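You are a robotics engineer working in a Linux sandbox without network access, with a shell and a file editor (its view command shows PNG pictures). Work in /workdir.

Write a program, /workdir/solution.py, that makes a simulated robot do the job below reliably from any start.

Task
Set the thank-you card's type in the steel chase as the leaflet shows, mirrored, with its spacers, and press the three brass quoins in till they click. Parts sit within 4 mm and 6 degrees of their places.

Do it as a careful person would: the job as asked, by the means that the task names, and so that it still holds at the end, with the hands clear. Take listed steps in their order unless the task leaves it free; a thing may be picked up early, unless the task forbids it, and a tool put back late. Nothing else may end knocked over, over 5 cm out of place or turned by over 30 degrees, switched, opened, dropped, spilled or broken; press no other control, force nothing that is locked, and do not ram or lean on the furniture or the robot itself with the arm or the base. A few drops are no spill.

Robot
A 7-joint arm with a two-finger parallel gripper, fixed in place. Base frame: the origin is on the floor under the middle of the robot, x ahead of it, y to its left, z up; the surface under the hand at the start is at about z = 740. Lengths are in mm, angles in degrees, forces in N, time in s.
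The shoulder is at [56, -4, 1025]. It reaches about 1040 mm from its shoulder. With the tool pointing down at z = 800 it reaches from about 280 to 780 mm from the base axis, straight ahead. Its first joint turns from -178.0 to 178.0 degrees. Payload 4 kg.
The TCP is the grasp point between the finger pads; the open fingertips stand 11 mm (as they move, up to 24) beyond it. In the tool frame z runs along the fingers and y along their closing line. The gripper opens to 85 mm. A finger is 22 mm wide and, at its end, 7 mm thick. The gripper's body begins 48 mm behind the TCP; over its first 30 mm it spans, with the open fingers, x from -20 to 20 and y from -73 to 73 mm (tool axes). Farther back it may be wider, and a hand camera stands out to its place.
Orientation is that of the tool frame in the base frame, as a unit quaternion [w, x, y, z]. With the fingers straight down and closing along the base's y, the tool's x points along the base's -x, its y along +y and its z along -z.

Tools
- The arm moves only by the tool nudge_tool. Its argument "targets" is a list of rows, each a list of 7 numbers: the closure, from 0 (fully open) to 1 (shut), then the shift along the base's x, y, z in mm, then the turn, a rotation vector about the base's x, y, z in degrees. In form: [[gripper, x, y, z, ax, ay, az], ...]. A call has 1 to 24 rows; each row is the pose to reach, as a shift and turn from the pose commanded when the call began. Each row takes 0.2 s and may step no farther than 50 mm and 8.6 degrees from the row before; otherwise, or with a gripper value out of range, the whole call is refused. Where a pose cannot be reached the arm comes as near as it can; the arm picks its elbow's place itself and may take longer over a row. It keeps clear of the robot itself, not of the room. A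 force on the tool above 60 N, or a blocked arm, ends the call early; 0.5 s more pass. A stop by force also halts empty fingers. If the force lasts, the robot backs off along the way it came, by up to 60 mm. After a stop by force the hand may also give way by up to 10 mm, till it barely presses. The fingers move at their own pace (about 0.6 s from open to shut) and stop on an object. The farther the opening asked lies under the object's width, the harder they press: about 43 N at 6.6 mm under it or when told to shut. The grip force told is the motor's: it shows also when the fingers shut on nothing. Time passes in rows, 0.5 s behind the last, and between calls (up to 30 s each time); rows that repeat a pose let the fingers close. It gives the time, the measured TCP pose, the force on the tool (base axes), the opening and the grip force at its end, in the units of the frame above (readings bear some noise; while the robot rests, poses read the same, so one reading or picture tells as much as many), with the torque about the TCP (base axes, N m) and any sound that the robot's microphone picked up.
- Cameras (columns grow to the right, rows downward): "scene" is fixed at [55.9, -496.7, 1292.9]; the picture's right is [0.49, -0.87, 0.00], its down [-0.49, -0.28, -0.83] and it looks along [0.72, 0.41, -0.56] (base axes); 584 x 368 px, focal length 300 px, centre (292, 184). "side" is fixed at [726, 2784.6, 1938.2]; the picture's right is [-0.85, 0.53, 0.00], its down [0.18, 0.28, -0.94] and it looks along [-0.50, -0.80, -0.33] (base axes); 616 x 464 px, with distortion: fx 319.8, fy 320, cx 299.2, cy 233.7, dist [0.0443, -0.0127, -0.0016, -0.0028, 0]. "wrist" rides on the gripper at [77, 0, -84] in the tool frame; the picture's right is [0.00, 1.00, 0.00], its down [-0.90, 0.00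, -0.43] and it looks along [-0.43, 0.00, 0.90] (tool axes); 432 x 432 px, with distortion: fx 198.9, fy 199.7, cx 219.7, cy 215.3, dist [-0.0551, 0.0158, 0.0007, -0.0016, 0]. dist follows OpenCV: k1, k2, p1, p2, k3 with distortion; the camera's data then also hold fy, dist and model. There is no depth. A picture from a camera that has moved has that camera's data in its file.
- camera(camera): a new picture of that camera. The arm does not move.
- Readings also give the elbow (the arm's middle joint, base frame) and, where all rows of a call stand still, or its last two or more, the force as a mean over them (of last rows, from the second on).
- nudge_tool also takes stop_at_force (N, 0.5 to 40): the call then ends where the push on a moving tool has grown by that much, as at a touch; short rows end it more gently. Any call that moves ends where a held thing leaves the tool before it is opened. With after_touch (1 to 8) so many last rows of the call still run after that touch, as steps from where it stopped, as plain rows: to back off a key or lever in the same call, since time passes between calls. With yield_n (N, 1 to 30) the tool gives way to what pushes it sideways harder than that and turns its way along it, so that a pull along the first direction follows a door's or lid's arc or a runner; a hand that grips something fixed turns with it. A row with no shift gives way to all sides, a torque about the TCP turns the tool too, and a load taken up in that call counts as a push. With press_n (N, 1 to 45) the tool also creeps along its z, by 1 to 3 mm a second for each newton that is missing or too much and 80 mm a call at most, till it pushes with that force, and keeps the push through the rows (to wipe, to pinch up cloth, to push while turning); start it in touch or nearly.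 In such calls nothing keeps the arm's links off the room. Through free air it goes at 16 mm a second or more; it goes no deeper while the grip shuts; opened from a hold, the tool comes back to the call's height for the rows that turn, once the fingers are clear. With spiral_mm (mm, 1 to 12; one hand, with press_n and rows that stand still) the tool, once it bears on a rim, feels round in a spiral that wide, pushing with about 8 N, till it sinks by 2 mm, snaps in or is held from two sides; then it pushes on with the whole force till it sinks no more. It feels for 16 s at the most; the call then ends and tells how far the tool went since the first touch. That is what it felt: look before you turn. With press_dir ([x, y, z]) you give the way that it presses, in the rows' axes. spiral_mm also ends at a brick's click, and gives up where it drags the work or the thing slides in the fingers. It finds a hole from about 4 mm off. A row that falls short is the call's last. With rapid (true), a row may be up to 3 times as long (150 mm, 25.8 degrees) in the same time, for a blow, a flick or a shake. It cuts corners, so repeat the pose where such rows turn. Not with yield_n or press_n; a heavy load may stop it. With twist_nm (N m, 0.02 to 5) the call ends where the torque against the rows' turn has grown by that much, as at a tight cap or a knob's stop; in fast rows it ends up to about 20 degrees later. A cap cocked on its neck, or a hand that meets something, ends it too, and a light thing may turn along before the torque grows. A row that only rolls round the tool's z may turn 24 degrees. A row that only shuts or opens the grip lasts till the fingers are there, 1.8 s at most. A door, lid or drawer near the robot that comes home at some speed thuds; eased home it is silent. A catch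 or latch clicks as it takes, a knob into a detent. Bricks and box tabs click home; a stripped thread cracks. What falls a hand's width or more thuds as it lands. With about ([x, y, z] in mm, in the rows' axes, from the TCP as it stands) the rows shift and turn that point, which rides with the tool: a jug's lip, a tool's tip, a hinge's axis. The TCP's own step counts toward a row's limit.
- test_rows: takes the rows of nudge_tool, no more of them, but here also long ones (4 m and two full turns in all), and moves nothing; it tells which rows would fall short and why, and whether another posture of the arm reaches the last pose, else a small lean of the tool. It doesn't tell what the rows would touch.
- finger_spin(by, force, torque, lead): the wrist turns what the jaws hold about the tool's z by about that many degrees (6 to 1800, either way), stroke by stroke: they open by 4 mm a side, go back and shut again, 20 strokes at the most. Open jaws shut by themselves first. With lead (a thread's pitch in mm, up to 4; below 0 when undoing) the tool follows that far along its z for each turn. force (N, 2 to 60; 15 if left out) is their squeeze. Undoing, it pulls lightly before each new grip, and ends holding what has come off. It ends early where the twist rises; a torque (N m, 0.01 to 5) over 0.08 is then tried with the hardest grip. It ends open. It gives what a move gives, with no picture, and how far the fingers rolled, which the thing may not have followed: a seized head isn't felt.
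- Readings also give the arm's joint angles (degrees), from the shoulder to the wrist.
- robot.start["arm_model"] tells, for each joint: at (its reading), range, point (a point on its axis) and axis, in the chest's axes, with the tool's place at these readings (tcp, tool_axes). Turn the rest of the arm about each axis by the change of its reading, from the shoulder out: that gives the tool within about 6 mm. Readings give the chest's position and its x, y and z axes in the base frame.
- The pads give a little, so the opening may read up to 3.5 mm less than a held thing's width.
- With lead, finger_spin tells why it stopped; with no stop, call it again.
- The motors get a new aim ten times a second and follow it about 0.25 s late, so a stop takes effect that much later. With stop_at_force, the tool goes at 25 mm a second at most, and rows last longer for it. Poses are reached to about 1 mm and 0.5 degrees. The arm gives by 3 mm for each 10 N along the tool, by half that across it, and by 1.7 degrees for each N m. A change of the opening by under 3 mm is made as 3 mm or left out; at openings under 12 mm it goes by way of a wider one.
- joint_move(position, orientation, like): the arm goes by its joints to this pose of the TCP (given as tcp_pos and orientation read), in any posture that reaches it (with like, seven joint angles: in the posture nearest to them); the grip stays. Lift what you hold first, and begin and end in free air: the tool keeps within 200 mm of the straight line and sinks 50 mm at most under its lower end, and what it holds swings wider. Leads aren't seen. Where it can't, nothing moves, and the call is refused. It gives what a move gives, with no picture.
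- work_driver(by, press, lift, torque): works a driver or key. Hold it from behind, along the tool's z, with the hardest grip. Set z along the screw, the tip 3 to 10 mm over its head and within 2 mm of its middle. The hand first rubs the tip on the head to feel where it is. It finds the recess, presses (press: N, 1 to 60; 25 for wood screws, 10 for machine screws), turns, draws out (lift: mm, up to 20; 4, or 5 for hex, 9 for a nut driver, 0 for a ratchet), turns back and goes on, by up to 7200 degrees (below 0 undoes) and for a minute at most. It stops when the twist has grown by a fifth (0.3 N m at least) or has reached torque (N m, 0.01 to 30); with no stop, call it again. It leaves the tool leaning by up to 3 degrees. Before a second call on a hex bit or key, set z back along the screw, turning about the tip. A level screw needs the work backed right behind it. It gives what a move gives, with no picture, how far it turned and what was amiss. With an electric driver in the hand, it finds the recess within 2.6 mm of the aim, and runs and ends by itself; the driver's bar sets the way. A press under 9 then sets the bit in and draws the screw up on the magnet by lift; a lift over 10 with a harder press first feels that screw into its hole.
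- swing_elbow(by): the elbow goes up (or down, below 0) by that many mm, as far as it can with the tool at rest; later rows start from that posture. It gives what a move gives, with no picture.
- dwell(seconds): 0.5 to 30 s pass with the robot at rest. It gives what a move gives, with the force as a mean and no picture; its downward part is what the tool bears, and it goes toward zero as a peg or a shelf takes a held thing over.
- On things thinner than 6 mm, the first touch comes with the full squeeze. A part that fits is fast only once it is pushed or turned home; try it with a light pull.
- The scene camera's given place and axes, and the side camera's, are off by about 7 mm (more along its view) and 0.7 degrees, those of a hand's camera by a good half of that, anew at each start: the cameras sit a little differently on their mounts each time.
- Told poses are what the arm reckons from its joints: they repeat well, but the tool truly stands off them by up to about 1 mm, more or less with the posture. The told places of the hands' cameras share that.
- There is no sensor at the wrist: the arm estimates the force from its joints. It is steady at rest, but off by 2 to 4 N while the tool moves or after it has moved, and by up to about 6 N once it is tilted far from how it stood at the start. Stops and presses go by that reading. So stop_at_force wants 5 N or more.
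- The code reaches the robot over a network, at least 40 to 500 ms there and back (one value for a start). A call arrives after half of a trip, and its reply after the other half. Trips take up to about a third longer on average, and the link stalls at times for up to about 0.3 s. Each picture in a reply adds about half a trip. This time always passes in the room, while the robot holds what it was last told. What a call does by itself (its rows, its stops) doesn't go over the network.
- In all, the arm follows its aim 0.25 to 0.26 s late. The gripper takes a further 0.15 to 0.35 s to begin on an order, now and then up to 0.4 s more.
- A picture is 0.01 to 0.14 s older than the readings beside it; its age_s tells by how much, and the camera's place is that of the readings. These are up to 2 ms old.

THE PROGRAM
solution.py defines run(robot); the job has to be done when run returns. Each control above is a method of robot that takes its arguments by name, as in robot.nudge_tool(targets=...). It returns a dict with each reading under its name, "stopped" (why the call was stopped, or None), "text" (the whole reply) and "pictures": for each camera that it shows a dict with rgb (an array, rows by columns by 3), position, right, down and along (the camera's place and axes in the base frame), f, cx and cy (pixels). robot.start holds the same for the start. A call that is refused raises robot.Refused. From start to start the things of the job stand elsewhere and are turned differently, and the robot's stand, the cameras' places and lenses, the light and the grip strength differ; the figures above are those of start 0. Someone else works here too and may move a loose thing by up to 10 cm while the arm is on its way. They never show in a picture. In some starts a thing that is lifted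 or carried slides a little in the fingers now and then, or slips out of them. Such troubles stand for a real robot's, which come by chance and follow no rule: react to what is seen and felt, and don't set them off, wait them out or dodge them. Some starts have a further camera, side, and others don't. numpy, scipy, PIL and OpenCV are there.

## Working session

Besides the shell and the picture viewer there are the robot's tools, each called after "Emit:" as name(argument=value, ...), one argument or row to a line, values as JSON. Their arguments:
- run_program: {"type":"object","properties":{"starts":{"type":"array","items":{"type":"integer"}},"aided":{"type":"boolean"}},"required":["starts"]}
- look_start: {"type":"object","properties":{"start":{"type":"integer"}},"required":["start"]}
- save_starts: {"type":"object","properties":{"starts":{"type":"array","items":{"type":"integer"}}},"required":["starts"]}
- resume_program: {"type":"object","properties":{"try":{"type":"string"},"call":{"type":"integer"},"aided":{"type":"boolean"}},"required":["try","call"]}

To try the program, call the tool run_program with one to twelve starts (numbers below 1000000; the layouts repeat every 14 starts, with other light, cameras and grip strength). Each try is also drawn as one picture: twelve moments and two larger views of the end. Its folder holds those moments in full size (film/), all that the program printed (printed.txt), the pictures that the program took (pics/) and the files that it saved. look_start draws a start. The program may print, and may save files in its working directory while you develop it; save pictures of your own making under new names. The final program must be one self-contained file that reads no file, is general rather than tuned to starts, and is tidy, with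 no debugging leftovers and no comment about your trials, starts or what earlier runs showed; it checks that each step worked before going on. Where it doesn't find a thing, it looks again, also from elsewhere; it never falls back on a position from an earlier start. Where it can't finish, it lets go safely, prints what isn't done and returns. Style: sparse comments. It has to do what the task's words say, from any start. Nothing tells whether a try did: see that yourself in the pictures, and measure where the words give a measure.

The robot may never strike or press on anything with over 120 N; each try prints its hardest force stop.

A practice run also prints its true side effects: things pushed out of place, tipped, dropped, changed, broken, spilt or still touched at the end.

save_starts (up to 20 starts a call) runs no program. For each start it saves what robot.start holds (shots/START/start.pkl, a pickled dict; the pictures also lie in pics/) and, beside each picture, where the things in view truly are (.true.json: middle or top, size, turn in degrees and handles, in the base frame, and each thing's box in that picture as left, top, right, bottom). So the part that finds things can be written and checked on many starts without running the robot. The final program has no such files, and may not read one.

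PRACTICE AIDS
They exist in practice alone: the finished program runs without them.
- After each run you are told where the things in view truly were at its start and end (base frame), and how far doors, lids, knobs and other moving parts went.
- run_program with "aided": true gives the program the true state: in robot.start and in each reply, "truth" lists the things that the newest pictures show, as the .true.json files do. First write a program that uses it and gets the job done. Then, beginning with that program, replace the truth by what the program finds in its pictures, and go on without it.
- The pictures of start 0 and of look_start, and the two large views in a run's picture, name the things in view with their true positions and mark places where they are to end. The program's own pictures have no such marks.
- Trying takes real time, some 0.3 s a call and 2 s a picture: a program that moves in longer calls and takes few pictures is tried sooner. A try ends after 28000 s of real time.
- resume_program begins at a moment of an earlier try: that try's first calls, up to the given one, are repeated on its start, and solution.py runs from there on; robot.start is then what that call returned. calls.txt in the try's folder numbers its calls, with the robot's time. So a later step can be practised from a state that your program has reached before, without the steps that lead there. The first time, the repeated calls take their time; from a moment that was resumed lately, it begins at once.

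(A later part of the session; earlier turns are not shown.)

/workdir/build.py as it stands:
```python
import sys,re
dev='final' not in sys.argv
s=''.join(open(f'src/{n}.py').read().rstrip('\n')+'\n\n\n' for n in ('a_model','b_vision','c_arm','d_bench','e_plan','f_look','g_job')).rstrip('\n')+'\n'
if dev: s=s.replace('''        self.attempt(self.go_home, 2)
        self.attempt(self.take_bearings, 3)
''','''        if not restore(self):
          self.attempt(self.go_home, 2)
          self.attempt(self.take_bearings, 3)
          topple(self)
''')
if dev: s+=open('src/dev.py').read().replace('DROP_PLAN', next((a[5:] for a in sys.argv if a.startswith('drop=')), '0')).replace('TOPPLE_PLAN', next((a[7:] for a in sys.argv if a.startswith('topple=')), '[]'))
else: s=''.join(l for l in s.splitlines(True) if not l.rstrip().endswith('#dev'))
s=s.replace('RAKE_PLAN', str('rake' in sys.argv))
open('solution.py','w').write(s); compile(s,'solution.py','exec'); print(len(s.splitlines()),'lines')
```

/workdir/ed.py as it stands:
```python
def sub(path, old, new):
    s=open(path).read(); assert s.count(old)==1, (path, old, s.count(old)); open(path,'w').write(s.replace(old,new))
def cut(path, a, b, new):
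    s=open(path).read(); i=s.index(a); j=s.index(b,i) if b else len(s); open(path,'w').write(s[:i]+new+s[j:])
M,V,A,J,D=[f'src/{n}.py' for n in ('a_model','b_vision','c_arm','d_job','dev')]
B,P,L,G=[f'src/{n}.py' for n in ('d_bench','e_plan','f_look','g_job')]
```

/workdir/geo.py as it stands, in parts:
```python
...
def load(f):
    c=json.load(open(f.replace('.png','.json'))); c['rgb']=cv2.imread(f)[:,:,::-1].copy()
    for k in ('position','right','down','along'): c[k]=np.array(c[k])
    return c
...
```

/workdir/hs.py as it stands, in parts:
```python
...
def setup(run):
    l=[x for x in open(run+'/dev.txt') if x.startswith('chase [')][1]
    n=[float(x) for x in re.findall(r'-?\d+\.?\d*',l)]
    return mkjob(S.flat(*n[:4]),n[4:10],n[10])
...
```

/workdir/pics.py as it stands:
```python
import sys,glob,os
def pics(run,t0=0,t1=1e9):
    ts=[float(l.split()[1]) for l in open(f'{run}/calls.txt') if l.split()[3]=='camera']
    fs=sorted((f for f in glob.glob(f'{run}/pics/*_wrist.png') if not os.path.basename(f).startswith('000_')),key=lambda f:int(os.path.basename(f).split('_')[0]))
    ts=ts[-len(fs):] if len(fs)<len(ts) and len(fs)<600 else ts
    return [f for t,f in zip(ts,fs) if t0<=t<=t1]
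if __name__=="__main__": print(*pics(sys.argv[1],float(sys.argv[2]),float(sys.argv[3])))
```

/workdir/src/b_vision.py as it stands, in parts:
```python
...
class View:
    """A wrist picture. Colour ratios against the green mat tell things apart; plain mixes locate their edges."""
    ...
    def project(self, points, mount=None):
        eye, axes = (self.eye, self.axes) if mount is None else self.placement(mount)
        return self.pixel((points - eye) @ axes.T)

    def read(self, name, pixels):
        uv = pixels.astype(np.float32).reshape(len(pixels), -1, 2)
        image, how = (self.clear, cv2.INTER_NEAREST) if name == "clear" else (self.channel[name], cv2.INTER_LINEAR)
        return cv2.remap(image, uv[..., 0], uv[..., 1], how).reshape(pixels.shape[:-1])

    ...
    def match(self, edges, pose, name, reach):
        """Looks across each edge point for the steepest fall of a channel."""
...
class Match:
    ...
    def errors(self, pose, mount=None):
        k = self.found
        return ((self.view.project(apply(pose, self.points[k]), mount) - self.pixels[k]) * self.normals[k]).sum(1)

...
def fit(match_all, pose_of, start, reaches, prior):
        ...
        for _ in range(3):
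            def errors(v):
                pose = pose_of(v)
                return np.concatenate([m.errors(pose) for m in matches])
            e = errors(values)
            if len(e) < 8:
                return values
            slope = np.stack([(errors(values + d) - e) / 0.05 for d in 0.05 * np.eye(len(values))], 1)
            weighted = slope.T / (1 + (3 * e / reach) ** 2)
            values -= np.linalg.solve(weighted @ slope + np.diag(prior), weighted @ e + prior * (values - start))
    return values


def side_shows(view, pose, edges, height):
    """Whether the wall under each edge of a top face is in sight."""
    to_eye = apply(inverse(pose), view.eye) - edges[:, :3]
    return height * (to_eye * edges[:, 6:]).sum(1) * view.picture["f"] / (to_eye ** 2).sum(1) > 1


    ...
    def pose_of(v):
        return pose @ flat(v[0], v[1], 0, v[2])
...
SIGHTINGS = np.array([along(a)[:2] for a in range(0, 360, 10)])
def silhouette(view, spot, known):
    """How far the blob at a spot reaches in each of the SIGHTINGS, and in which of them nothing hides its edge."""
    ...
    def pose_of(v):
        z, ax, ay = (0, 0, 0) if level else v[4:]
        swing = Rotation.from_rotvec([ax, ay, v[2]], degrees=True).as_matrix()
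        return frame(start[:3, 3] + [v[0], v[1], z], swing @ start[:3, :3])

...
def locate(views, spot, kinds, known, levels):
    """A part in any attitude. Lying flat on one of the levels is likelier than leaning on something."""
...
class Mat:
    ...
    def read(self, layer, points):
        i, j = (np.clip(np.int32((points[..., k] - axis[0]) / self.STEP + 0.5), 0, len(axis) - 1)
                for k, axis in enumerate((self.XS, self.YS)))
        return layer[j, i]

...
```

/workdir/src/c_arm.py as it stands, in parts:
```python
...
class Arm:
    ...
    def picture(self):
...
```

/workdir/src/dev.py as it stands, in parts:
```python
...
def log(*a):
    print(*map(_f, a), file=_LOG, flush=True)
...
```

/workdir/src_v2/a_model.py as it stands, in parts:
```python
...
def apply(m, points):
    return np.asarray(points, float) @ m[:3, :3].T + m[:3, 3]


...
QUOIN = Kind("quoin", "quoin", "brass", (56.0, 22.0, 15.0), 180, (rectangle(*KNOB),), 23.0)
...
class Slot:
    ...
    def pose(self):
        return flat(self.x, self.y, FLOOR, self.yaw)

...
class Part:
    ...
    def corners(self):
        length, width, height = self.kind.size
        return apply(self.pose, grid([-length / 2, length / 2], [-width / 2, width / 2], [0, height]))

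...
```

```bash
cd /workdir && cat hs.py tm.py ht.py | head -90; ls runs/026_start39/pics | sed -n 1,5p; grep -n "locate\b" -r src | head
```

```text
from tm import *
import re, cv2, time
from pics import pics
def setup(run):
    l=[x for x in open(run+'/dev.txt') if x.startswith('chase [')][1]
    n=[float(x) for x in re.findall(r'-?\d+\.?\d*',l)]
    return mkjob(S.flat(*n[:4]),n[4:10],n[10])
def sweep(views,centre,half,zs,step=1.0,win=9):
    xs,ys=(np.arange(c-half,c+half,step) for c in centre[:2])
    greys=[cv2.GaussianBlur(np.log(v.picture['rgb'].astype(np.float32).sum(2)+30),(0,0),0.6) for v in views]
    vol=[]
    blur=lambda a: cv2.blur(a,(win,win))
    for z in zs:
        ims=[];ws=[]
        for v,g in zip(views,greys):
            px,seen=v.plan(xs,ys,z); px=px.astype(np.float32)
            im=cv2.remap(g,px[...,0],px[...,1],cv2.INTER_LINEAR); im=im-cv2.GaussianBlur(im,(0,0),3)
            ims.append(im/np.sqrt(blur(im*im)+1e-5)*seen); ws.append(seen*1.0)
        s=sum(ims); n=sum(ws)
        vol.append(blur((s*s-sum(i*i for i in ims))/np.maximum(n*(n-1),2)))
    vol=np.array(vol)
    return vol.argmax(0),vol.max(0),vol
if __name__=="__main__":
  out=[]
  for run,t0,t1,c in (('runs/022_start21',847,905,(540,-80)),('runs/022_start42',992,1017,(470,50)),('runs/022_start27',161,222,(542,-221))):
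    j=setup(run); fs=pics(run,t0,t1); views=[S.View(geo.load(f),14,j.mount) for f in fs]
    zs=j.bench.table+np.arange(0,64,1.0); t=time.time()
    k,q,_=sweep(views,c,130,zs); print(len(fs),time.time()-t)
    col=cv2.applyColorMap(np.uint8(k*4),cv2.COLORMAP_TURBO)*np.clip(q/0.5,0,1)[...,None]
    out.append(cv2.resize(np.uint8(col),None,fx=2,fy=2,interpolation=0))
  cv2.imwrite('/tmp/m.png',np.hstack(out))
import glob, sys, numpy as np, geo, types, os
os.makedirs('/tmp/t',exist_ok=True); src=open('solution.py').read(); os.chdir('/tmp/t')
S=types.ModuleType('S'); sys.modules['S']=S; exec(compile(src,'solution.py','exec'),S.__dict__); os.chdir('/workdir')
S.log=lambda *a: print(*map(S._f,a))
def mkjob(chase, mount, table):
    class R: start={"chest position":[0,0,1025],"orientation":[0,0,1,0],"tcp_pos":[450,0,1000],"width":14,"time":0,"joint angles":[0,20,0,90,0,70,0]}; Refused=ValueError
    j=S.Job(R); j.bench.chase=chase; j.mount=np.array(mount); j.bench.table=table; return j
if __name__=="__main__":
    j=mkjob(S.flat(445.92,35.05,740.44,-40.49),[2.73,4.05,-2.21,-0.13,-0.4,-0.54],740.44)
    fs=sorted(glob.glob('runs/016_start14/pics/*wrist.png'))+sorted(glob.glob('runs/018_start14/pics/*wrist.png'))
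    k=0
    for f in fs:
        c=geo.load(f)
        if abs(c['position'][2]-950)<2.5 and abs(c['along'][2]+0.903)<0.01 and np.hypot(*(c['position'][:2]-[446,35]))<190:
            slot=S.FORM[min(k,17)]; k+=1
            v=S.View(c,30,j.mount); print(f)
            j.measure(v,slot,S.Part(slot.kind,j.bench.chase@slot.pose))
    S.log=lambda *a: None
    for s in S.FORM: j.bench.placed[s]=S.Part(s.kind,j.bench.chase@s.pose)
    v=S.View(geo.load(fs[-1]),30,j.mount)
    print([(s.kind.name, j.sits(v,s)) for s in S.FORM])
from hs import *
import pickle
def load_ck(j,run,t):
    cks=[l.split() for l in open(run+'/dev.txt') if '. checkpoint' in l]
    name=[c[2] for c in cks if float(c[3])<=t][-1]
    state,bench,_=S._U(open(f'{run}/{name}.pkl','rb')).load(); j.bench.__dict__.update(bench)
def case(run,t0,t1,c,kind):
    j=setup(run); load_ck(j,run,t0); fs=pics(run,t0,t1); views=[S.View(geo.load(f),14,j.mount) for f in fs]
    kind=next(s.kind for s in S.FORM if s.kind.name==kind); j.bench.loose=[p for p in j.bench.loose if p.kind is not kind]
    t=time.time(); p=S.locate_on_top(views,np.array(c,float),[kind],j.bench.top_at)
    print(run,len(fs),f'{time.time()-t:.1f}s',p and (np.round(p.at,1),round(S.yaw_of(p.pose)),round(p.tilt),round(p.corners[:,2].min()-j.bench.table),j.bench.could_rest(p)))
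    d=S.DEBUG; col=cv2.applyColorMap(np.uint8(np.clip((d['height']-740)*4,0,255)),cv2.COLORMAP_TURBO)*d['raised'][...,None]+(d['known']-740)[...,None]*1.5
    im=views[0].picture['rgb'][...,::-1].copy()
    if p:
        px=views[0].project(p.corners)
        for a in range(8):
            for b in (1,2,4):
                if not a&b: cv2.line(im,np.int32(px[a]).tolist(),np.int32(px[a|b]).tolist(),(255,0,255),1)
    return np.vstack([cv2.resize(np.uint8(np.clip(col,0,255)),(432,432),interpolation=0),im])
if __name__=="__main__":
    cv2.imwrite('/tmp/m.png',np.hstack([case(*a) for a in (('runs/022_start21',847,905,(540,-80),'narrow pale spacer'),('runs/022_start42',992,1017,(470,50),'U'),('runs/022_start27',161,222,(542,-221),'wide dark spacer'),('runs/022_start17',301,345,(452,-22),'A'))]))
000_scene.json
000_scene.png
000_wrist.json
000_wrist.png
005_wrist.json
src/f_look.py:150:        finders = [lambda: locate(views, spot, kinds, bench.parts, bench.levels(spot))]
src/b_vision.py:14:    """A wrist picture. Colour ratios against the green mat tell things apart; plain mixes locate their edges."""
src/b_vision.py:448:def locate(views, spot, kinds, known, levels):
src/b_vision.py:462:    log("   locate", len(shapes), kind.name, misfit)  #dev
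```

```bash
cd /workdir && cat > q39.py <<'E'
from ht import *
run='runs/026_start39'; j=setup(run)
fs=[f'{run}/pics/{n}_wrist.png' for n in (523,525,527,530,532,534)]
views=[S.View(geo.load(f),14,j.mount) for f in fs]
spot=np.array([641,-335,j.bench.table+15.])
out=[]
p=S.locate(views,spot,[S.QUOIN],[],np.array([j.bench.table]))
print(p and (p.at,p.pose[:3,2]))
for v in views:
    c=np.int32(v.project(spot)); sl=np.s_[max(0,c[1]-40):max(0,c[1]-40)+80,c[0]-50:c[0]+50]
    im=v.picture['rgb'][...,::-1].copy(); m=np.zeros_like(im); sh=S.silhouette(v,spot,[])
    m[sh[1][:,1],sh[1][:,0]]=255
    w=np.uint8(np.clip(v.channel['warm']*1500,0,255)); y=np.uint8(np.clip(v.channel['yellow']*1500+100,0,255))
    out.append(np.vstack([im[sl],m[sl],np.dstack([w]*3)[sl],np.dstack([y]*3)[sl]]))
cv2.imwrite('/tmp/m.png',cv2.resize(np.hstack(out),None,fx=2.5,fy=2.5,interpolation=0))
E
python3 q39.py
```

```text
   locate 6 quoin 2.14
None
```

View /tmp/m.png

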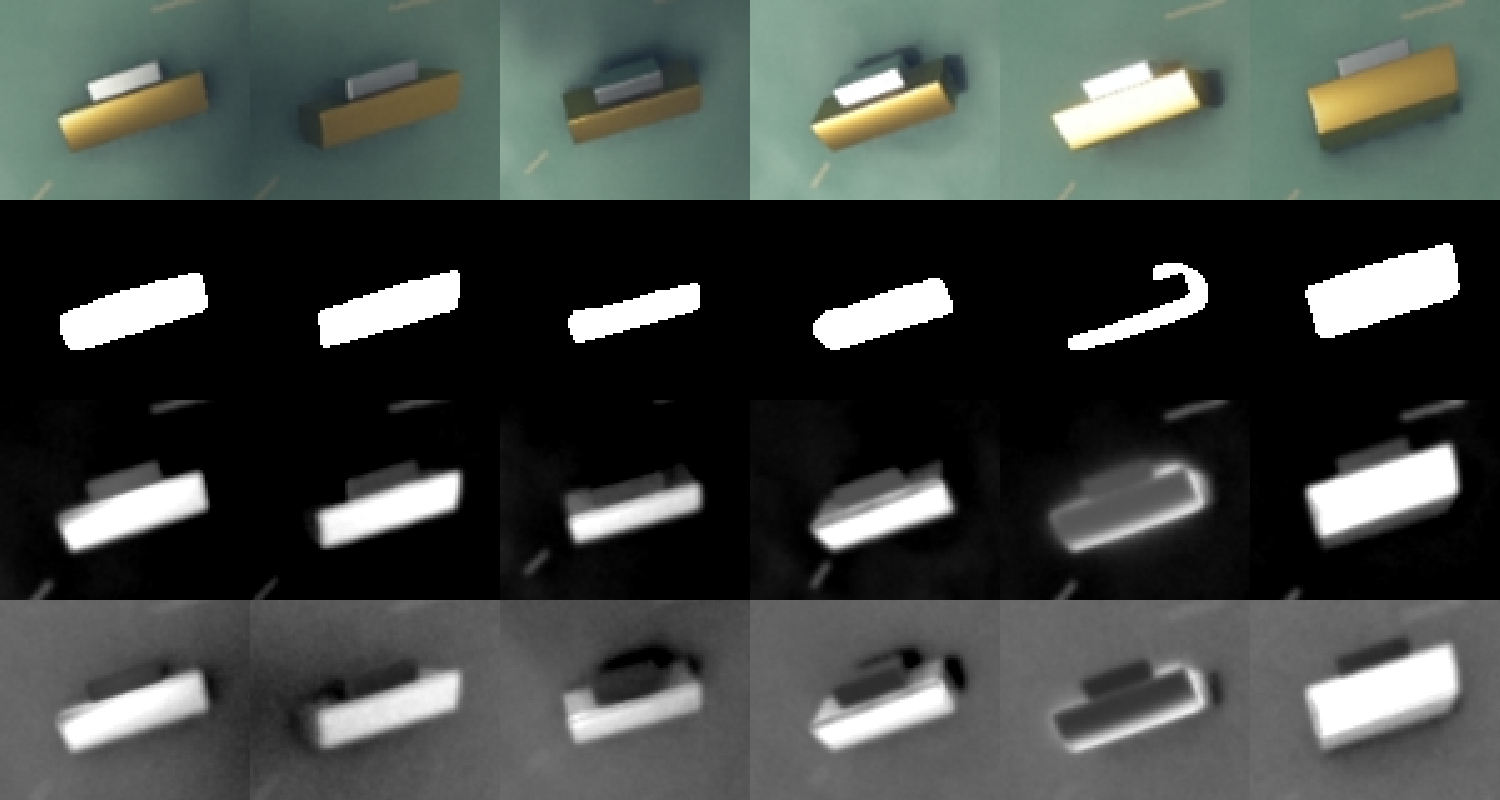

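```bash
cd /workdir && python3 - <<'E'
from ed import *
cut(V,'''    def errors(v):
        points = apply(pose_of(v), corners)''','''def locate(views''','''    def errors(v):
        points = apply(pose_of(v), corners)
        # Upright faces of brass may mirror the mat, and then drop out of the silhouette.
        sure = np.argsort(points[:, 2])[4 * (kind is QUOIN):]
        rows = []
        for view, _, reach, free in shapes:
            model = view.project(points) @ SIGHTINGS.T + v[3]
            beyond = np.clip(reach, model[sure].max(0), model.max(0)) - reach
            rows.append(np.where(free, beyond, np.minimum(beyond, beyond / 20)))
        return np.append(rows, 6 * (v[3] + 0.6))

    result = least_squares(errors, np.zeros(4 if level else 7), loss="soft_l1", max_nfev=25)
    misfits = np.sort(np.abs(result.fun[:-1]).reshape(len(shapes), -1).mean(1))
    return misfits[:max(3, len(shapes) - 1)].mean(), pose_of(result.x) @ centred


''')
E
grep -n "def cut" -A8 ed.py; sed -n 428,470p src/b_vision.py; python3 build.py && python3 q39.py
```

```text
3:def cut(path, a, b, new):
4-    s=open(path).read(); i=s.index(a); j=s.index(b,i) if b else len(s); open(path,'w').write(s[:i]+new+s[j:])
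5-M,V,A,J,D=[f'src/{n}.py' for n in ('a_model','b_vision','c_arm','d_job','dev')]
6-B,P,L,G=[f'src/{n}.py' for n in ('d_bench','e_plan','f_look','g_job')]

def fit_box(shapes, kind, start, level):
    """The misfit and the pose of a box whose corners reach as far as the silhouettes do, allowing for blur."""
    centred = frame(-kind.size[2] / 2 * UP)
    corners = Part(kind, centred).corners

    def pose_of(v):
        z, ax, ay = (0, 0, 0) if level else v[4:]
        swing = Rotation.from_rotvec([ax, ay, v[2]], degrees=True).as_matrix()
        return frame(start[:3, 3] + [v[0], v[1], z], swing @ start[:3, :3])

    def errors(v):
        points = apply(pose_of(v), corners)
        # Upright faces of brass may mirror the mat, and then drop out of the silhouette.
        sure = np.argsort(points[:, 2])[4 * (kind is QUOIN):]
        rows = []
        for view, _, reach, free in shapes:
            model = view.project(points) @ SIGHTINGS.T + v[3]
            beyond = np.clip(reach, model[sure].max(0), model.max(0)) - reach
            rows.append(np.where(free, beyond, np.minimum(beyond, beyond / 20)))
        return np.append(rows, 6 * (v[3] + 0.6))

    result = least_squares(errors, np.zeros(4 if level else 7), loss="soft_l1", max_nfev=25)
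    misfits = np.sort(np.abs(result.fun[:-1]).reshape(len(shapes), -1).mean(1))
    return misfits[:max(3, len(shapes) - 1)].mean(), pose_of(result.x) @ centred


def locate(views, spot, kinds, known, levels):
    """A part in any attitude. Lying flat on one of the levels is likelier than leaning on something."""
    shapes = [shape for view in views if (shape := silhouette(view, spot, known))]
    if len(shapes) < 2:
        return None
    middle = least_squares(lambda p: np.concatenate([v.project(p) - px.mean(0) for v, px, _, _ in shapes]), spot).x
    fits = []
    for kind, attitude, yaw in product(kinds, (np.eye(3), turn("x", 90), turn("y", 90)), range(0, 180, 45)):
        height = np.abs(attitude[2]) @ kind.size
        for level in (*levels, None) if height < 100 else ():
            start = frame(middle if level is None else [*middle[:2], level + height / 2], turn("z", yaw) @ attitude)
            misfit, pose = fit_box(shapes, kind, start, level is not None)
            fits.append((misfit if level else 0.1 + 1.2 * misfit, kind, pose))
    misfit, kind, pose = min(fits, key=lambda f: f[0])
    log("   locate", len(shapes), kind.name, misfit)  #dev
    return facing(views, kind, pose) if misfit < 2 else None
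2139 lines
   locate 6 quoin 0.51
   contrast [0.97 -0.22 0] [2.05]
   contrast [0.97 -0.22 0] [2.05]
   contrast [-0.97 0.22 -0] [0.49 0.66]
   contrast [-0.97 0.22 -0] [0.49 0.66]
(array([ 636.83710254, -335.41772526,  751.34      ]), array([ 9.74940542e-01, -2.22465593e-01,  2.22044605e-16]))
```

```bash
cd /workdir && grep -n "located quoin\|locate [0-9] quoin" runs/0[12]*/dev.txt | grep -v 026_start39 | cut -c1-170 | head -40; cat pics.py; sed -n 1,102p src/dev.py
```

```text
runs/021_start15/dev.txt:114:located quoin [366.19 -420.49 755.77] [0.95 -0.3 -0.06] low -1.37
runs/021_start15/dev.txt:759:located quoin [537.03 -628.01 755.34] [0.64 -0.48 0.6] low -2.41
runs/021_start15/dev.txt:791:located quoin [465.55 -541.56 751.34] [-0.98 -0.19 -0] low 0
runs/021_start22/dev.txt:167:located quoin [441.47 -258.44 757.96] [-0.17 -0.86 0.48] low 2.02
runs/021_start22/dev.txt:195:located quoin [440.66 -261.13 755.69] [0.22 0.89 0.4] low 0.85
runs/021_start25/dev.txt:76:located quoin [476.87 -104.65 751.64] [0.49 0.87 -0] low 0
runs/022_start23/dev.txt:882:located quoin [561.58 -53.49 767.04] [0 0 1] low 19
runs/023_start15/dev.txt:785:located quoin [424.82 -250.03 751.14] [0.89 -0.45 0] low 0
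runs/023_start17/dev.txt:874:located quoin [584.99 76.2 758.67] [-0.4 0.89 0.22] low 5.03
runs/023_start17/dev.txt:920:located quoin [585.54 76.14 758.59] [-0.41 0.89 0.18] low 3.28
runs/023_start17/dev.txt:966:located quoin [586.21 74.34 757.84] [-0.41 0.91 0.05] low 4.37
runs/023_start17/dev.txt:1012:located quoin [587.07 73.03 757.49] [-0.41 0.91 0.11] low 3
runs/023_start17/dev.txt:1058:located quoin [592.74 70.6 763.31] [-0.21 0.96 0.17] low -0.6
runs/023_start17/dev.txt:1104:located quoin [597.07 71.22 762.25] [-0.22 0.95 0.2] low -1.13
runs/023_start17/dev.txt:1150:located quoin [602.11 70.62 760.26] [-0.24 0.94 0.25] low -2.59
runs/023_start17/dev.txt:1196:located quoin [605.29 71.76 760.33] [-0.26 0.94 0.24] low -1.98
runs/023_start17/dev.txt:1242:located quoin [607.7 76.16 755.47] [-0.39 0.92 0.02] low -0.14
runs/023_start17/dev.txt:1480:located quoin [535.83 58.2 770.62] [0.1 0.99 0.09] low 17.83
runs/023_start17/dev.txt:1531:located quoin [535.32 62.85 771.17] [0.21 0.74 0.63] low 13.32
runs/023_start17/dev.txt:1582:located quoin [535.78 62.73 771.06] [0.09 0.76 0.64] low 16.16
runs/023_start17/dev.txt:1633:located quoin [534.81 61.86 769.53] [0.18 0.81 0.56] low 14.48
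runs/023_start17/dev.txt:1684:located quoin [534.24 62.66 770.67] [0.2 0.76 0.62] low 13.88
runs/023_start17/dev.txt:1716:located quoin [540.27 54.98 764.02] [-0.39 0.9 0.19] low 8.73
runs/023_start17/dev.txt:1767:located quoin [537.85 61.29 769.11] [-0.08 0.76 0.65] low 15.06
runs/023_start17/dev.txt:1799:located quoin [542.61 61.55 769.03] [-0.16 0.81 0.57] low 13.73
runs/023_start17/dev.txt:1850:located quoin [541.61 63.23 770.61] [0.1 0.72 0.68] low 15.26
runs/023_start17/dev.txt:1882:located quoin [545.06 56.91 764.38] [-0.3 0.93 0.21] low 10.13
runs/023_start17/dev.txt:1921:located quoin [618.49 88.9 751.54] [-0.33 -0.94 0] low 0
runs/024_start17/dev.txt:966:   locate 6 quoin 1.18
runs/024_start17/dev.txt:971:located quoin [586.93 61.57 761.98] [0.58 0.06 0.81] low -1.55
runs/024_start29/dev.txt:80:   locate 6 quoin 1.38
runs/024_start29/dev.txt:85:located quoin [364.73 -422.45 751.44] [0.95 -0.32 0] low 0
runs/024_start29/dev.txt:831:   locate 6 quoin 1.65
runs/024_start29/dev.txt:836:located quoin [364.51 -422.48 751.44] [0.95 -0.32 0] low 0
runs/024_start32/dev.txt:86:   locate 6 quoin 1.43
runs/024_start32/dev.txt:91:located quoin [490.16 -512.45 755.54] [-0.93 -0.36 0.01] low 0.18
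runs/024_start32/dev.txt:949:   locate 6 quoin 1.42
runs/024_start32/dev.txt:954:located quoin [490.42 -512.43 755.7] [-0.93 -0.36 -0.02] low 0.09
runs/024_start32/dev.txt:1018:   locate 6 quoin 1.45
runs/024_start32/dev.txt:1023:located quoin [490.29 -512.51 755.42] [-0.93 -0.36 0.04] low -0.06
import sys,glob,os
def pics(run,t0=0,t1=1e9):
    ts=[float(l.split()[1]) for l in open(f'{run}/calls.txt') if l.split()[3]=='camera']
    fs=sorted((f for f in glob.glob(f'{run}/pics/*_wrist.png') if not os.path.basename(f).startswith('000_')),key=lambda f:int(os.path.basename(f).split('_')[0]))
    ts=ts[-len(fs):] if len(fs)<len(ts) and len(fs)<600 else ts
    return [f for t,f in zip(ts,fs) if t0<=t<=t1]
if __name__=="__main__": print(*pics(sys.argv[1],float(sys.argv[2]),float(sys.argv[3])))

import time as _time
_LOG = open("dev.txt", "w")
def _f(a):
    if isinstance(a, (np.ndarray, list, tuple)) and len(a) and not isinstance(a[0], str):
        return "[" + " ".join(_f(x) for x in a) + "]"
    if isinstance(a, (float, np.floating)):
        return f"{a:.2f}".rstrip("0").rstrip(".")
    return str(a)
def log(*a):
    print(*map(_f, a), file=_LOG, flush=True)
_CALLS = [0]
def log_move(arm, goal, n, options):
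    s = arm.state
    if s["time"] > 2300 and not _CALLS[0]:
        _CALLS[0] = 1
        raise Unfinished("DEV CAP")
    extra = [l for l in s["text"].split("\n") if not l.startswith(("chest", "joint", "elbow", "orient", "time", "tcp_pos", "wrist_force", "ft_torque", "width", "grip_force"))]
    log("   .", s["time"], n, options or "", np.round(goal[:3, 3], 1), "err", np.round(arm.pose[:3, 3] - goal[:3, 3], 1), angle_between(arm.pose, goal), "F", s["wrist_force"], "w", s["width"], s["grip_force"], "j", np.round(s["joint angles"]), " | ".join(extra))
def log_stock(job, near=None):
    b = job.bench
    ok = lambda p: near is None or apart(p, near) < 200
    log("stock" if near is None else f"examine {np.round(near[:2])}", len(b.loose), [f"{p.kind.name[:13]}({p.at[0]:.0f},{p.at[1]:.0f},{yaw_of(p.pose):.0f};{p.score:.2f})" for p in b.loose if ok(p.at)] or "", "spots", [np.round(s[:2]) for s in b.spots if ok(s)] or "")
def log_grasp(job, g):
    part = g.part
    log("grasp", part.kind.name, part.at[:2], yaw_of(part.pose), "tilt", part.tilt, "score", part.score, "exact", g.exact, "cost", g.cost, "tilt", np.degrees(np.arccos(min(1, -g.pose[2, 2]))), "roll", job.arm.roll(g.pose), "skew", wrap(yaw_of(g.closed.pose) - yaw_of(part.pose)), "w", g.width, "open", g.opening, "room", job.plan.clearance(g.pose, g.opening, part))
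def log_tool(job, seat):
    p = job.bench.local(job.arm.pose) @ job.arm.held.pose
    log("part at", p[:3, 3] - seat[:3, 3], Rotation.from_matrix(p[:3, :3] @ seat[:3, :3].T).as_rotvec(degrees=True), "F", job.arm.force @ job.bench.chase[:3, :3])
import pickle as _pickle, os as _os
_KNOWN = [*TYPE.values(), *SPACERS, QUOIN, CHASE, *FORM]
class _P(_pickle.Pickler):
    def persistent_id(self, o):
        if isinstance(o, (Kind, Slot)): return next((i for i, k in enumerate(_KNOWN) if k is o), None)
        return {Part: "Part", Mat: "Mat"}.get(o) if isinstance(o, type) else None
class _U(_pickle.Unpickler):
    def persistent_load(self, i): return globals()[i] if isinstance(i, str) else _KNOWN[i]
def checkpoint(job, name=None):
    name = name or f"ck{len(job.bench.placed)}"
    state = {k: v for k, v in job.__dict__.items() if k not in ("arm", "bench", "plan")}
    with open(f"{name}.pkl", "wb") as f: _P(f).dump((state, job.bench.__dict__, job.arm.opening))
    log("   . checkpoint", name, job.arm.state["time"])
_JOB = [None]
def restore(job):
    _JOB[0] = job
    if job.arm.state["time"] < 1: return False
    state, bench, job.arm.opening = _U(open(open("/workdir/resume.txt").read().strip(), "rb")).load()
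    job.__dict__.update(state); job.bench.__dict__.update(bench)
    return True
_DROPS = DROP_PLAN
_drop = dict(n=0, now=False, rng=np.random.default_rng(_os.getpid()))
def tamper(arm, rows, options):
    _drop["now"] = False
    if _DROPS and arm.held and len(rows) > 6 and not options and np.linalg.norm(rows[-1][1:3]) > 100 and _drop["rng"].random() < _DROPS:
        k = int(_drop["rng"].integers(2, len(rows) - 1)); _drop["now"] = True
        if _drop["rng"].random() < 0.6 and _JOB[0].bench.placed:
            gaps = [min(p.gap_to(arm.aim[:3, 3] + r[1:4]) for p in _JOB[0].bench.parts) for r in rows]
            k = int(np.clip(np.argmin(gaps) - _drop["rng"].integers(0, 3), 2, len(rows) - 2))
        rows = [list(r) for r in rows]
        for r in rows[k:]: r[0] = max(0, 1 - (arm.width + 10) / OPEN)
        _drop["rows"] = min(len(rows), k + 5); rows = rows[:_drop["rows"]]
        log("DELIBERATE DROP", arm.held.kind.name, k)
    return rows
def tampered(arm, chunk, stopped):
    if _drop["now"]:
        arm.aim = arm.pose
        return "left the tool"
    return stopped
def _random_topples(n):
    r = _drop["rng"]
    sides = [(1,0,0),(-1,0,0),(0,1,0),(0,-1,0)]
    plans = [(str(r.choice(list(TYPE))), [sides[r.integers(4)]] + [(0,0,-1)] * int(r.random() < 0.3)),
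             (SPACERS[r.integers(4)].name, [sides[2 + r.integers(2)]]),
             ("quoin", [sides[2 + r.integers(2)]] + [(0,0,-1)] * int(r.random() < 0.2))]
    return [plans[i] for i in r.permutation(3)[:n]]
_TOPPLE = TOPPLE_PLAN
def topple(job):
    global righting
    real = righting
    if RAKE_PLAN:
        far = sorted(job.bench.loose, key=lambda p: -job.arm.polar(p.at)[0])[:3]
        part = far[_drop["rng"].integers(3)]
        log("##### RAKE", part.kind.name, part.at)
        try: job.rake(part)
        except Setback as s: log("rake setback", s); job.back_off()
    for name, ups in _TOPPLE:
        slot = next(s for s in FORM if s.kind.name == name)
        for up in ups:
            def fake(held, up=up):
                u = LAY_ATTITUDES[:, 2] @ (held.pose[:3, :3] @ np.array(up, float))
                return LAY_ATTITUDES[np.argmax(u)], np.degrees(np.arccos(min(1.0, u.max())))
            log("##### TOPPLE", name, up)
            try:
                part = min(job.find(slot.kind), key=lambda p: (not p.askew, job.arm.polar(p.at)[0])); part.askew = True
                righting = fake
                job.pick(slot); job.lay_aside(slot)
            except Setback as s:
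                log("topple setback", s); job.back_off()
            righting = real
            if job.arm.lost:
                lost, job.arm.lost = job.arm.lost, None
                job.seek(lost)
```

```bash
cd /workdir && cat > q40.py <<'E'
from ht import *
S.log=lambda *a: print('  ',*map(S._f,a)) if 'locate' in a[0] else None
def find(run,line):
    L=open(run+'/dev.txt').read().split('\n'); ts=[];n=0
    for i in range(line-1,0,-1):
        if L[i].startswith('examine'):
            n+=1
            if n==1: spot=[float(x) for x in re.findall(r'-?\d+\.?\d*',L[i])[:2]]
        m=re.match(r'   \. (\d+\.?\d*) ',L[i])
        if m:
            ts.append(float(m.group(1)))
            if n>=6: break
    return spot,ts[-1]-0.1,ts[0]+3
out=[]
for run,line in (('021_start15',114),('021_start15',759),('021_start15',791),('021_start22',167),('021_start25',76),('023_start15',785),('023_start17',1921),('024_start29',85),('024_start32',91),('026_start39',None)):
    run='runs/'+run; j=setup(run)
    if line: spot,t0,t1=find(run,line); print(run,open(run+'/dev.txt').read().split('\n')[line-1])
    else: spot,t0,t1=(641,-335),766,782
    fs=pics(run,t0,t1)[:6]; views=[S.View(geo.load(f),14,j.mount) for f in fs]
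    spot=np.array([*spot,j.bench.table+15.]); t=time.time()
    p=S.locate(views,spot,[S.QUOIN],[],np.array([j.bench.table]))
    print('  ',len(fs),f'{time.time()-t:.1f}s',p and (np.round(p.at,1),np.round(p.pose[:3,2],2),round(p.corners[:,2].min()-j.bench.table,1)))
    col=[]
    for v in (views*3)[:6]:
        c=np.clip(np.int32(v.project(spot)),45,386); im=cv2.resize(v.picture['rgb'][c[1]-40:c[1]+40,c[0]-42:c[0]+42,::-1],None,fx=2,fy=2)
        if p:
            px=(v.project(np.vstack([p.corners,S.apply(p.pose,[[0,0,15],[0,0,23]])]))-c+[42,40])*2+0.5
            for a,b in [(a,a|b) for a in range(8) for b in (1,2,4) if not a&b]+[(8,9)]: cv2.line(im,np.int32(px[a]).tolist(),np.int32(px[b]).tolist(),(255,0,255) if a<8 else (0,0,255),1)
        col.append(im)
    out.append(np.vstack(col))
cv2.imwrite('/tmp/m.png',np.hstack(out))
E
python3 q40.py
```

```text
runs/021_start15 located quoin [366.19 -420.49 755.77] [0.95 -0.3 -0.06] low -1.37
      locate 3 quoin 0.42
   6 0.5s (array([ 367. , -420. ,  751.3]), array([ 0.95, -0.32,  0.  ]), np.float64(0.0))
runs/021_start15 located quoin [537.03 -628.01 755.34] [0.64 -0.48 0.6] low -2.41
      locate 2 quoin 0.64
   6 0.4s (array([ 537.1, -626.3,  745.7]), array([-0.57,  0.61,  0.55]), np.float64(-10.4))
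runs/021_start15 located quoin [465.55 -541.56 751.34] [-0.98 -0.19 -0] low 0
      locate 3 quoin 0.48
   6 0.5s (array([ 462.2, -541.4,  750.4]), array([-0.86, -0.16,  0.49]), np.float64(-3.8))
runs/021_start22 located quoin [441.47 -258.44 757.96] [-0.17 -0.86 0.48] low 2.02
      locate 3 quoin 0.37
   6 0.4s (array([ 441.8, -257.3,  751.5]), array([ 0.26,  0.97, -0.  ]), np.float64(0.0))
runs/021_start25 located quoin [476.87 -104.65 751.64] [0.49 0.87 -0] low 0
   6 0.0s None
runs/023_start15 located quoin [424.82 -250.03 751.14] [0.89 -0.45 0] low 0
      locate 6 quoin 0.45
   6 0.8s (array([ 424.7, -249.9,  751.1]), array([ 0.89, -0.45,  0.  ]), np.float64(0.0))
runs/023_start17 located quoin [618.49 88.9 751.54] [-0.33 -0.94 0] low 0
      locate 6 quoin 0.51
   6 0.8s (array([617.4,  86.1, 751.9]), array([-0.3 , -0.79,  0.53]), np.float64(-2.5))
runs/024_start29 located quoin [364.73 -422.45 751.44] [0.95 -0.32 0] low 0
      locate 6 quoin 0.36
   6 0.8s (array([ 364.6, -422.3,  751.4]), array([ 0.95, -0.32,  0.  ]), np.float64(0.0))
runs/024_start32 located quoin [490.16 -512.45 755.54] [-0.93 -0.36 0.01] low 0.18
      locate 6 quoin 0.38
   6 0.8s (array([ 490.2, -512.4,  751.3]), array([-0.93, -0.36, -0.  ]), np.float64(0.0))
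      locate 6 quoin 0.51
   6 0.8s (array([ 636.8, -335.4,  751.3]), array([ 0.97, -0.22,  0.  ]), np.float64(0.0))
```

View /tmp/m.png

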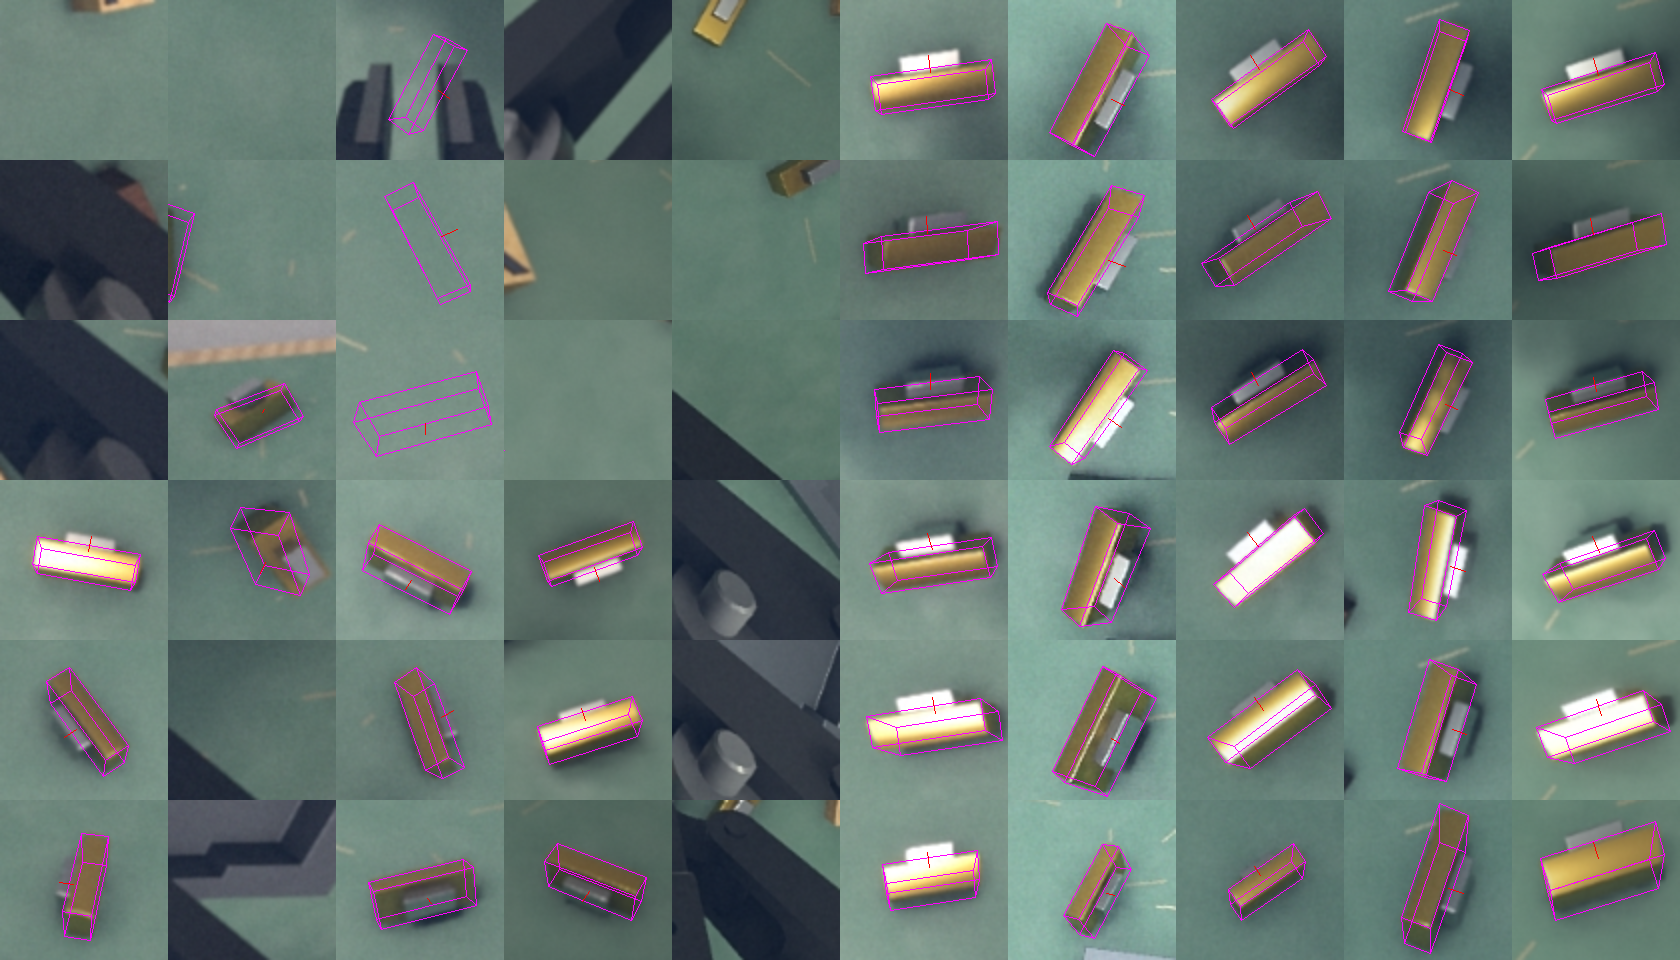

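```bash
cd /workdir && python3 - <<'E'
from ed import *
sub(V,'''    log("   locate", len(shapes), kind.name, misfit)  #dev''','''    log("   locate", len(shapes), kind.name, misfit, "level", min(f[0] for f in fits if np.abs(f[2][2, :3]).max() > 0.99999))  #dev''')
E
python3 build.py; sed -i "s/('024_start29',85)/('024_start17',971),('023_start17',874),('024_start29',85)/" q40.py; python3 q40.py | grep -v "^runs"
```

```text
2139 lines
      locate 3 quoin 0.42 level 0.42
   6 0.4s (array([ 367. , -420. ,  751.3]), array([ 0.95, -0.32,  0.  ]), np.float64(0.0))
      locate 2 quoin 0.64 level 0.94
   6 0.3s (array([ 537.1, -626.3,  745.7]), array([-0.57,  0.61,  0.55]), np.float64(-10.4))
      locate 3 quoin 0.48 level 0.57
   6 0.4s (array([ 462.2, -541.4,  750.4]), array([-0.86, -0.16,  0.49]), np.float64(-3.8))
      locate 3 quoin 0.37 level 0.37
   6 0.4s (array([ 441.8, -257.3,  751.5]), array([ 0.26,  0.97, -0.  ]), np.float64(0.0))
   6 0.0s None
      locate 6 quoin 0.45 level 0.45
   6 0.6s (array([ 424.7, -249.9,  751.1]), array([ 0.89, -0.45,  0.  ]), np.float64(0.0))
      locate 6 quoin 0.51 level 0.61
   6 0.6s (array([617.4,  86.1, 751.9]), array([-0.3 , -0.79,  0.53]), np.float64(-2.5))
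      locate 6 quoin 12.89 level 13.92
   6 0.6s None
      locate 6 quoin 0.43 level 1.64
   6 0.6s (array([591.2,  68.9, 763.4]), array([-0.14,  0.94,  0.32]), np.float64(-1.2))
      locate 6 quoin 0.36 level 0.36
   6 0.6s (array([ 364.6, -422.3,  751.4]), array([ 0.95, -0.32,  0.  ]), np.float64(0.0))
      locate 6 quoin 0.38 level 0.38
   6 0.6s (array([ 490.2, -512.4,  751.3]), array([-0.93, -0.36, -0.  ]), np.float64(0.0))
      locate 6 quoin 0.51 level 0.51
   6 0.6s (array([ 636.8, -335.4,  751.3]), array([ 0.97, -0.22,  0.  ]), np.float64(0.0))
```

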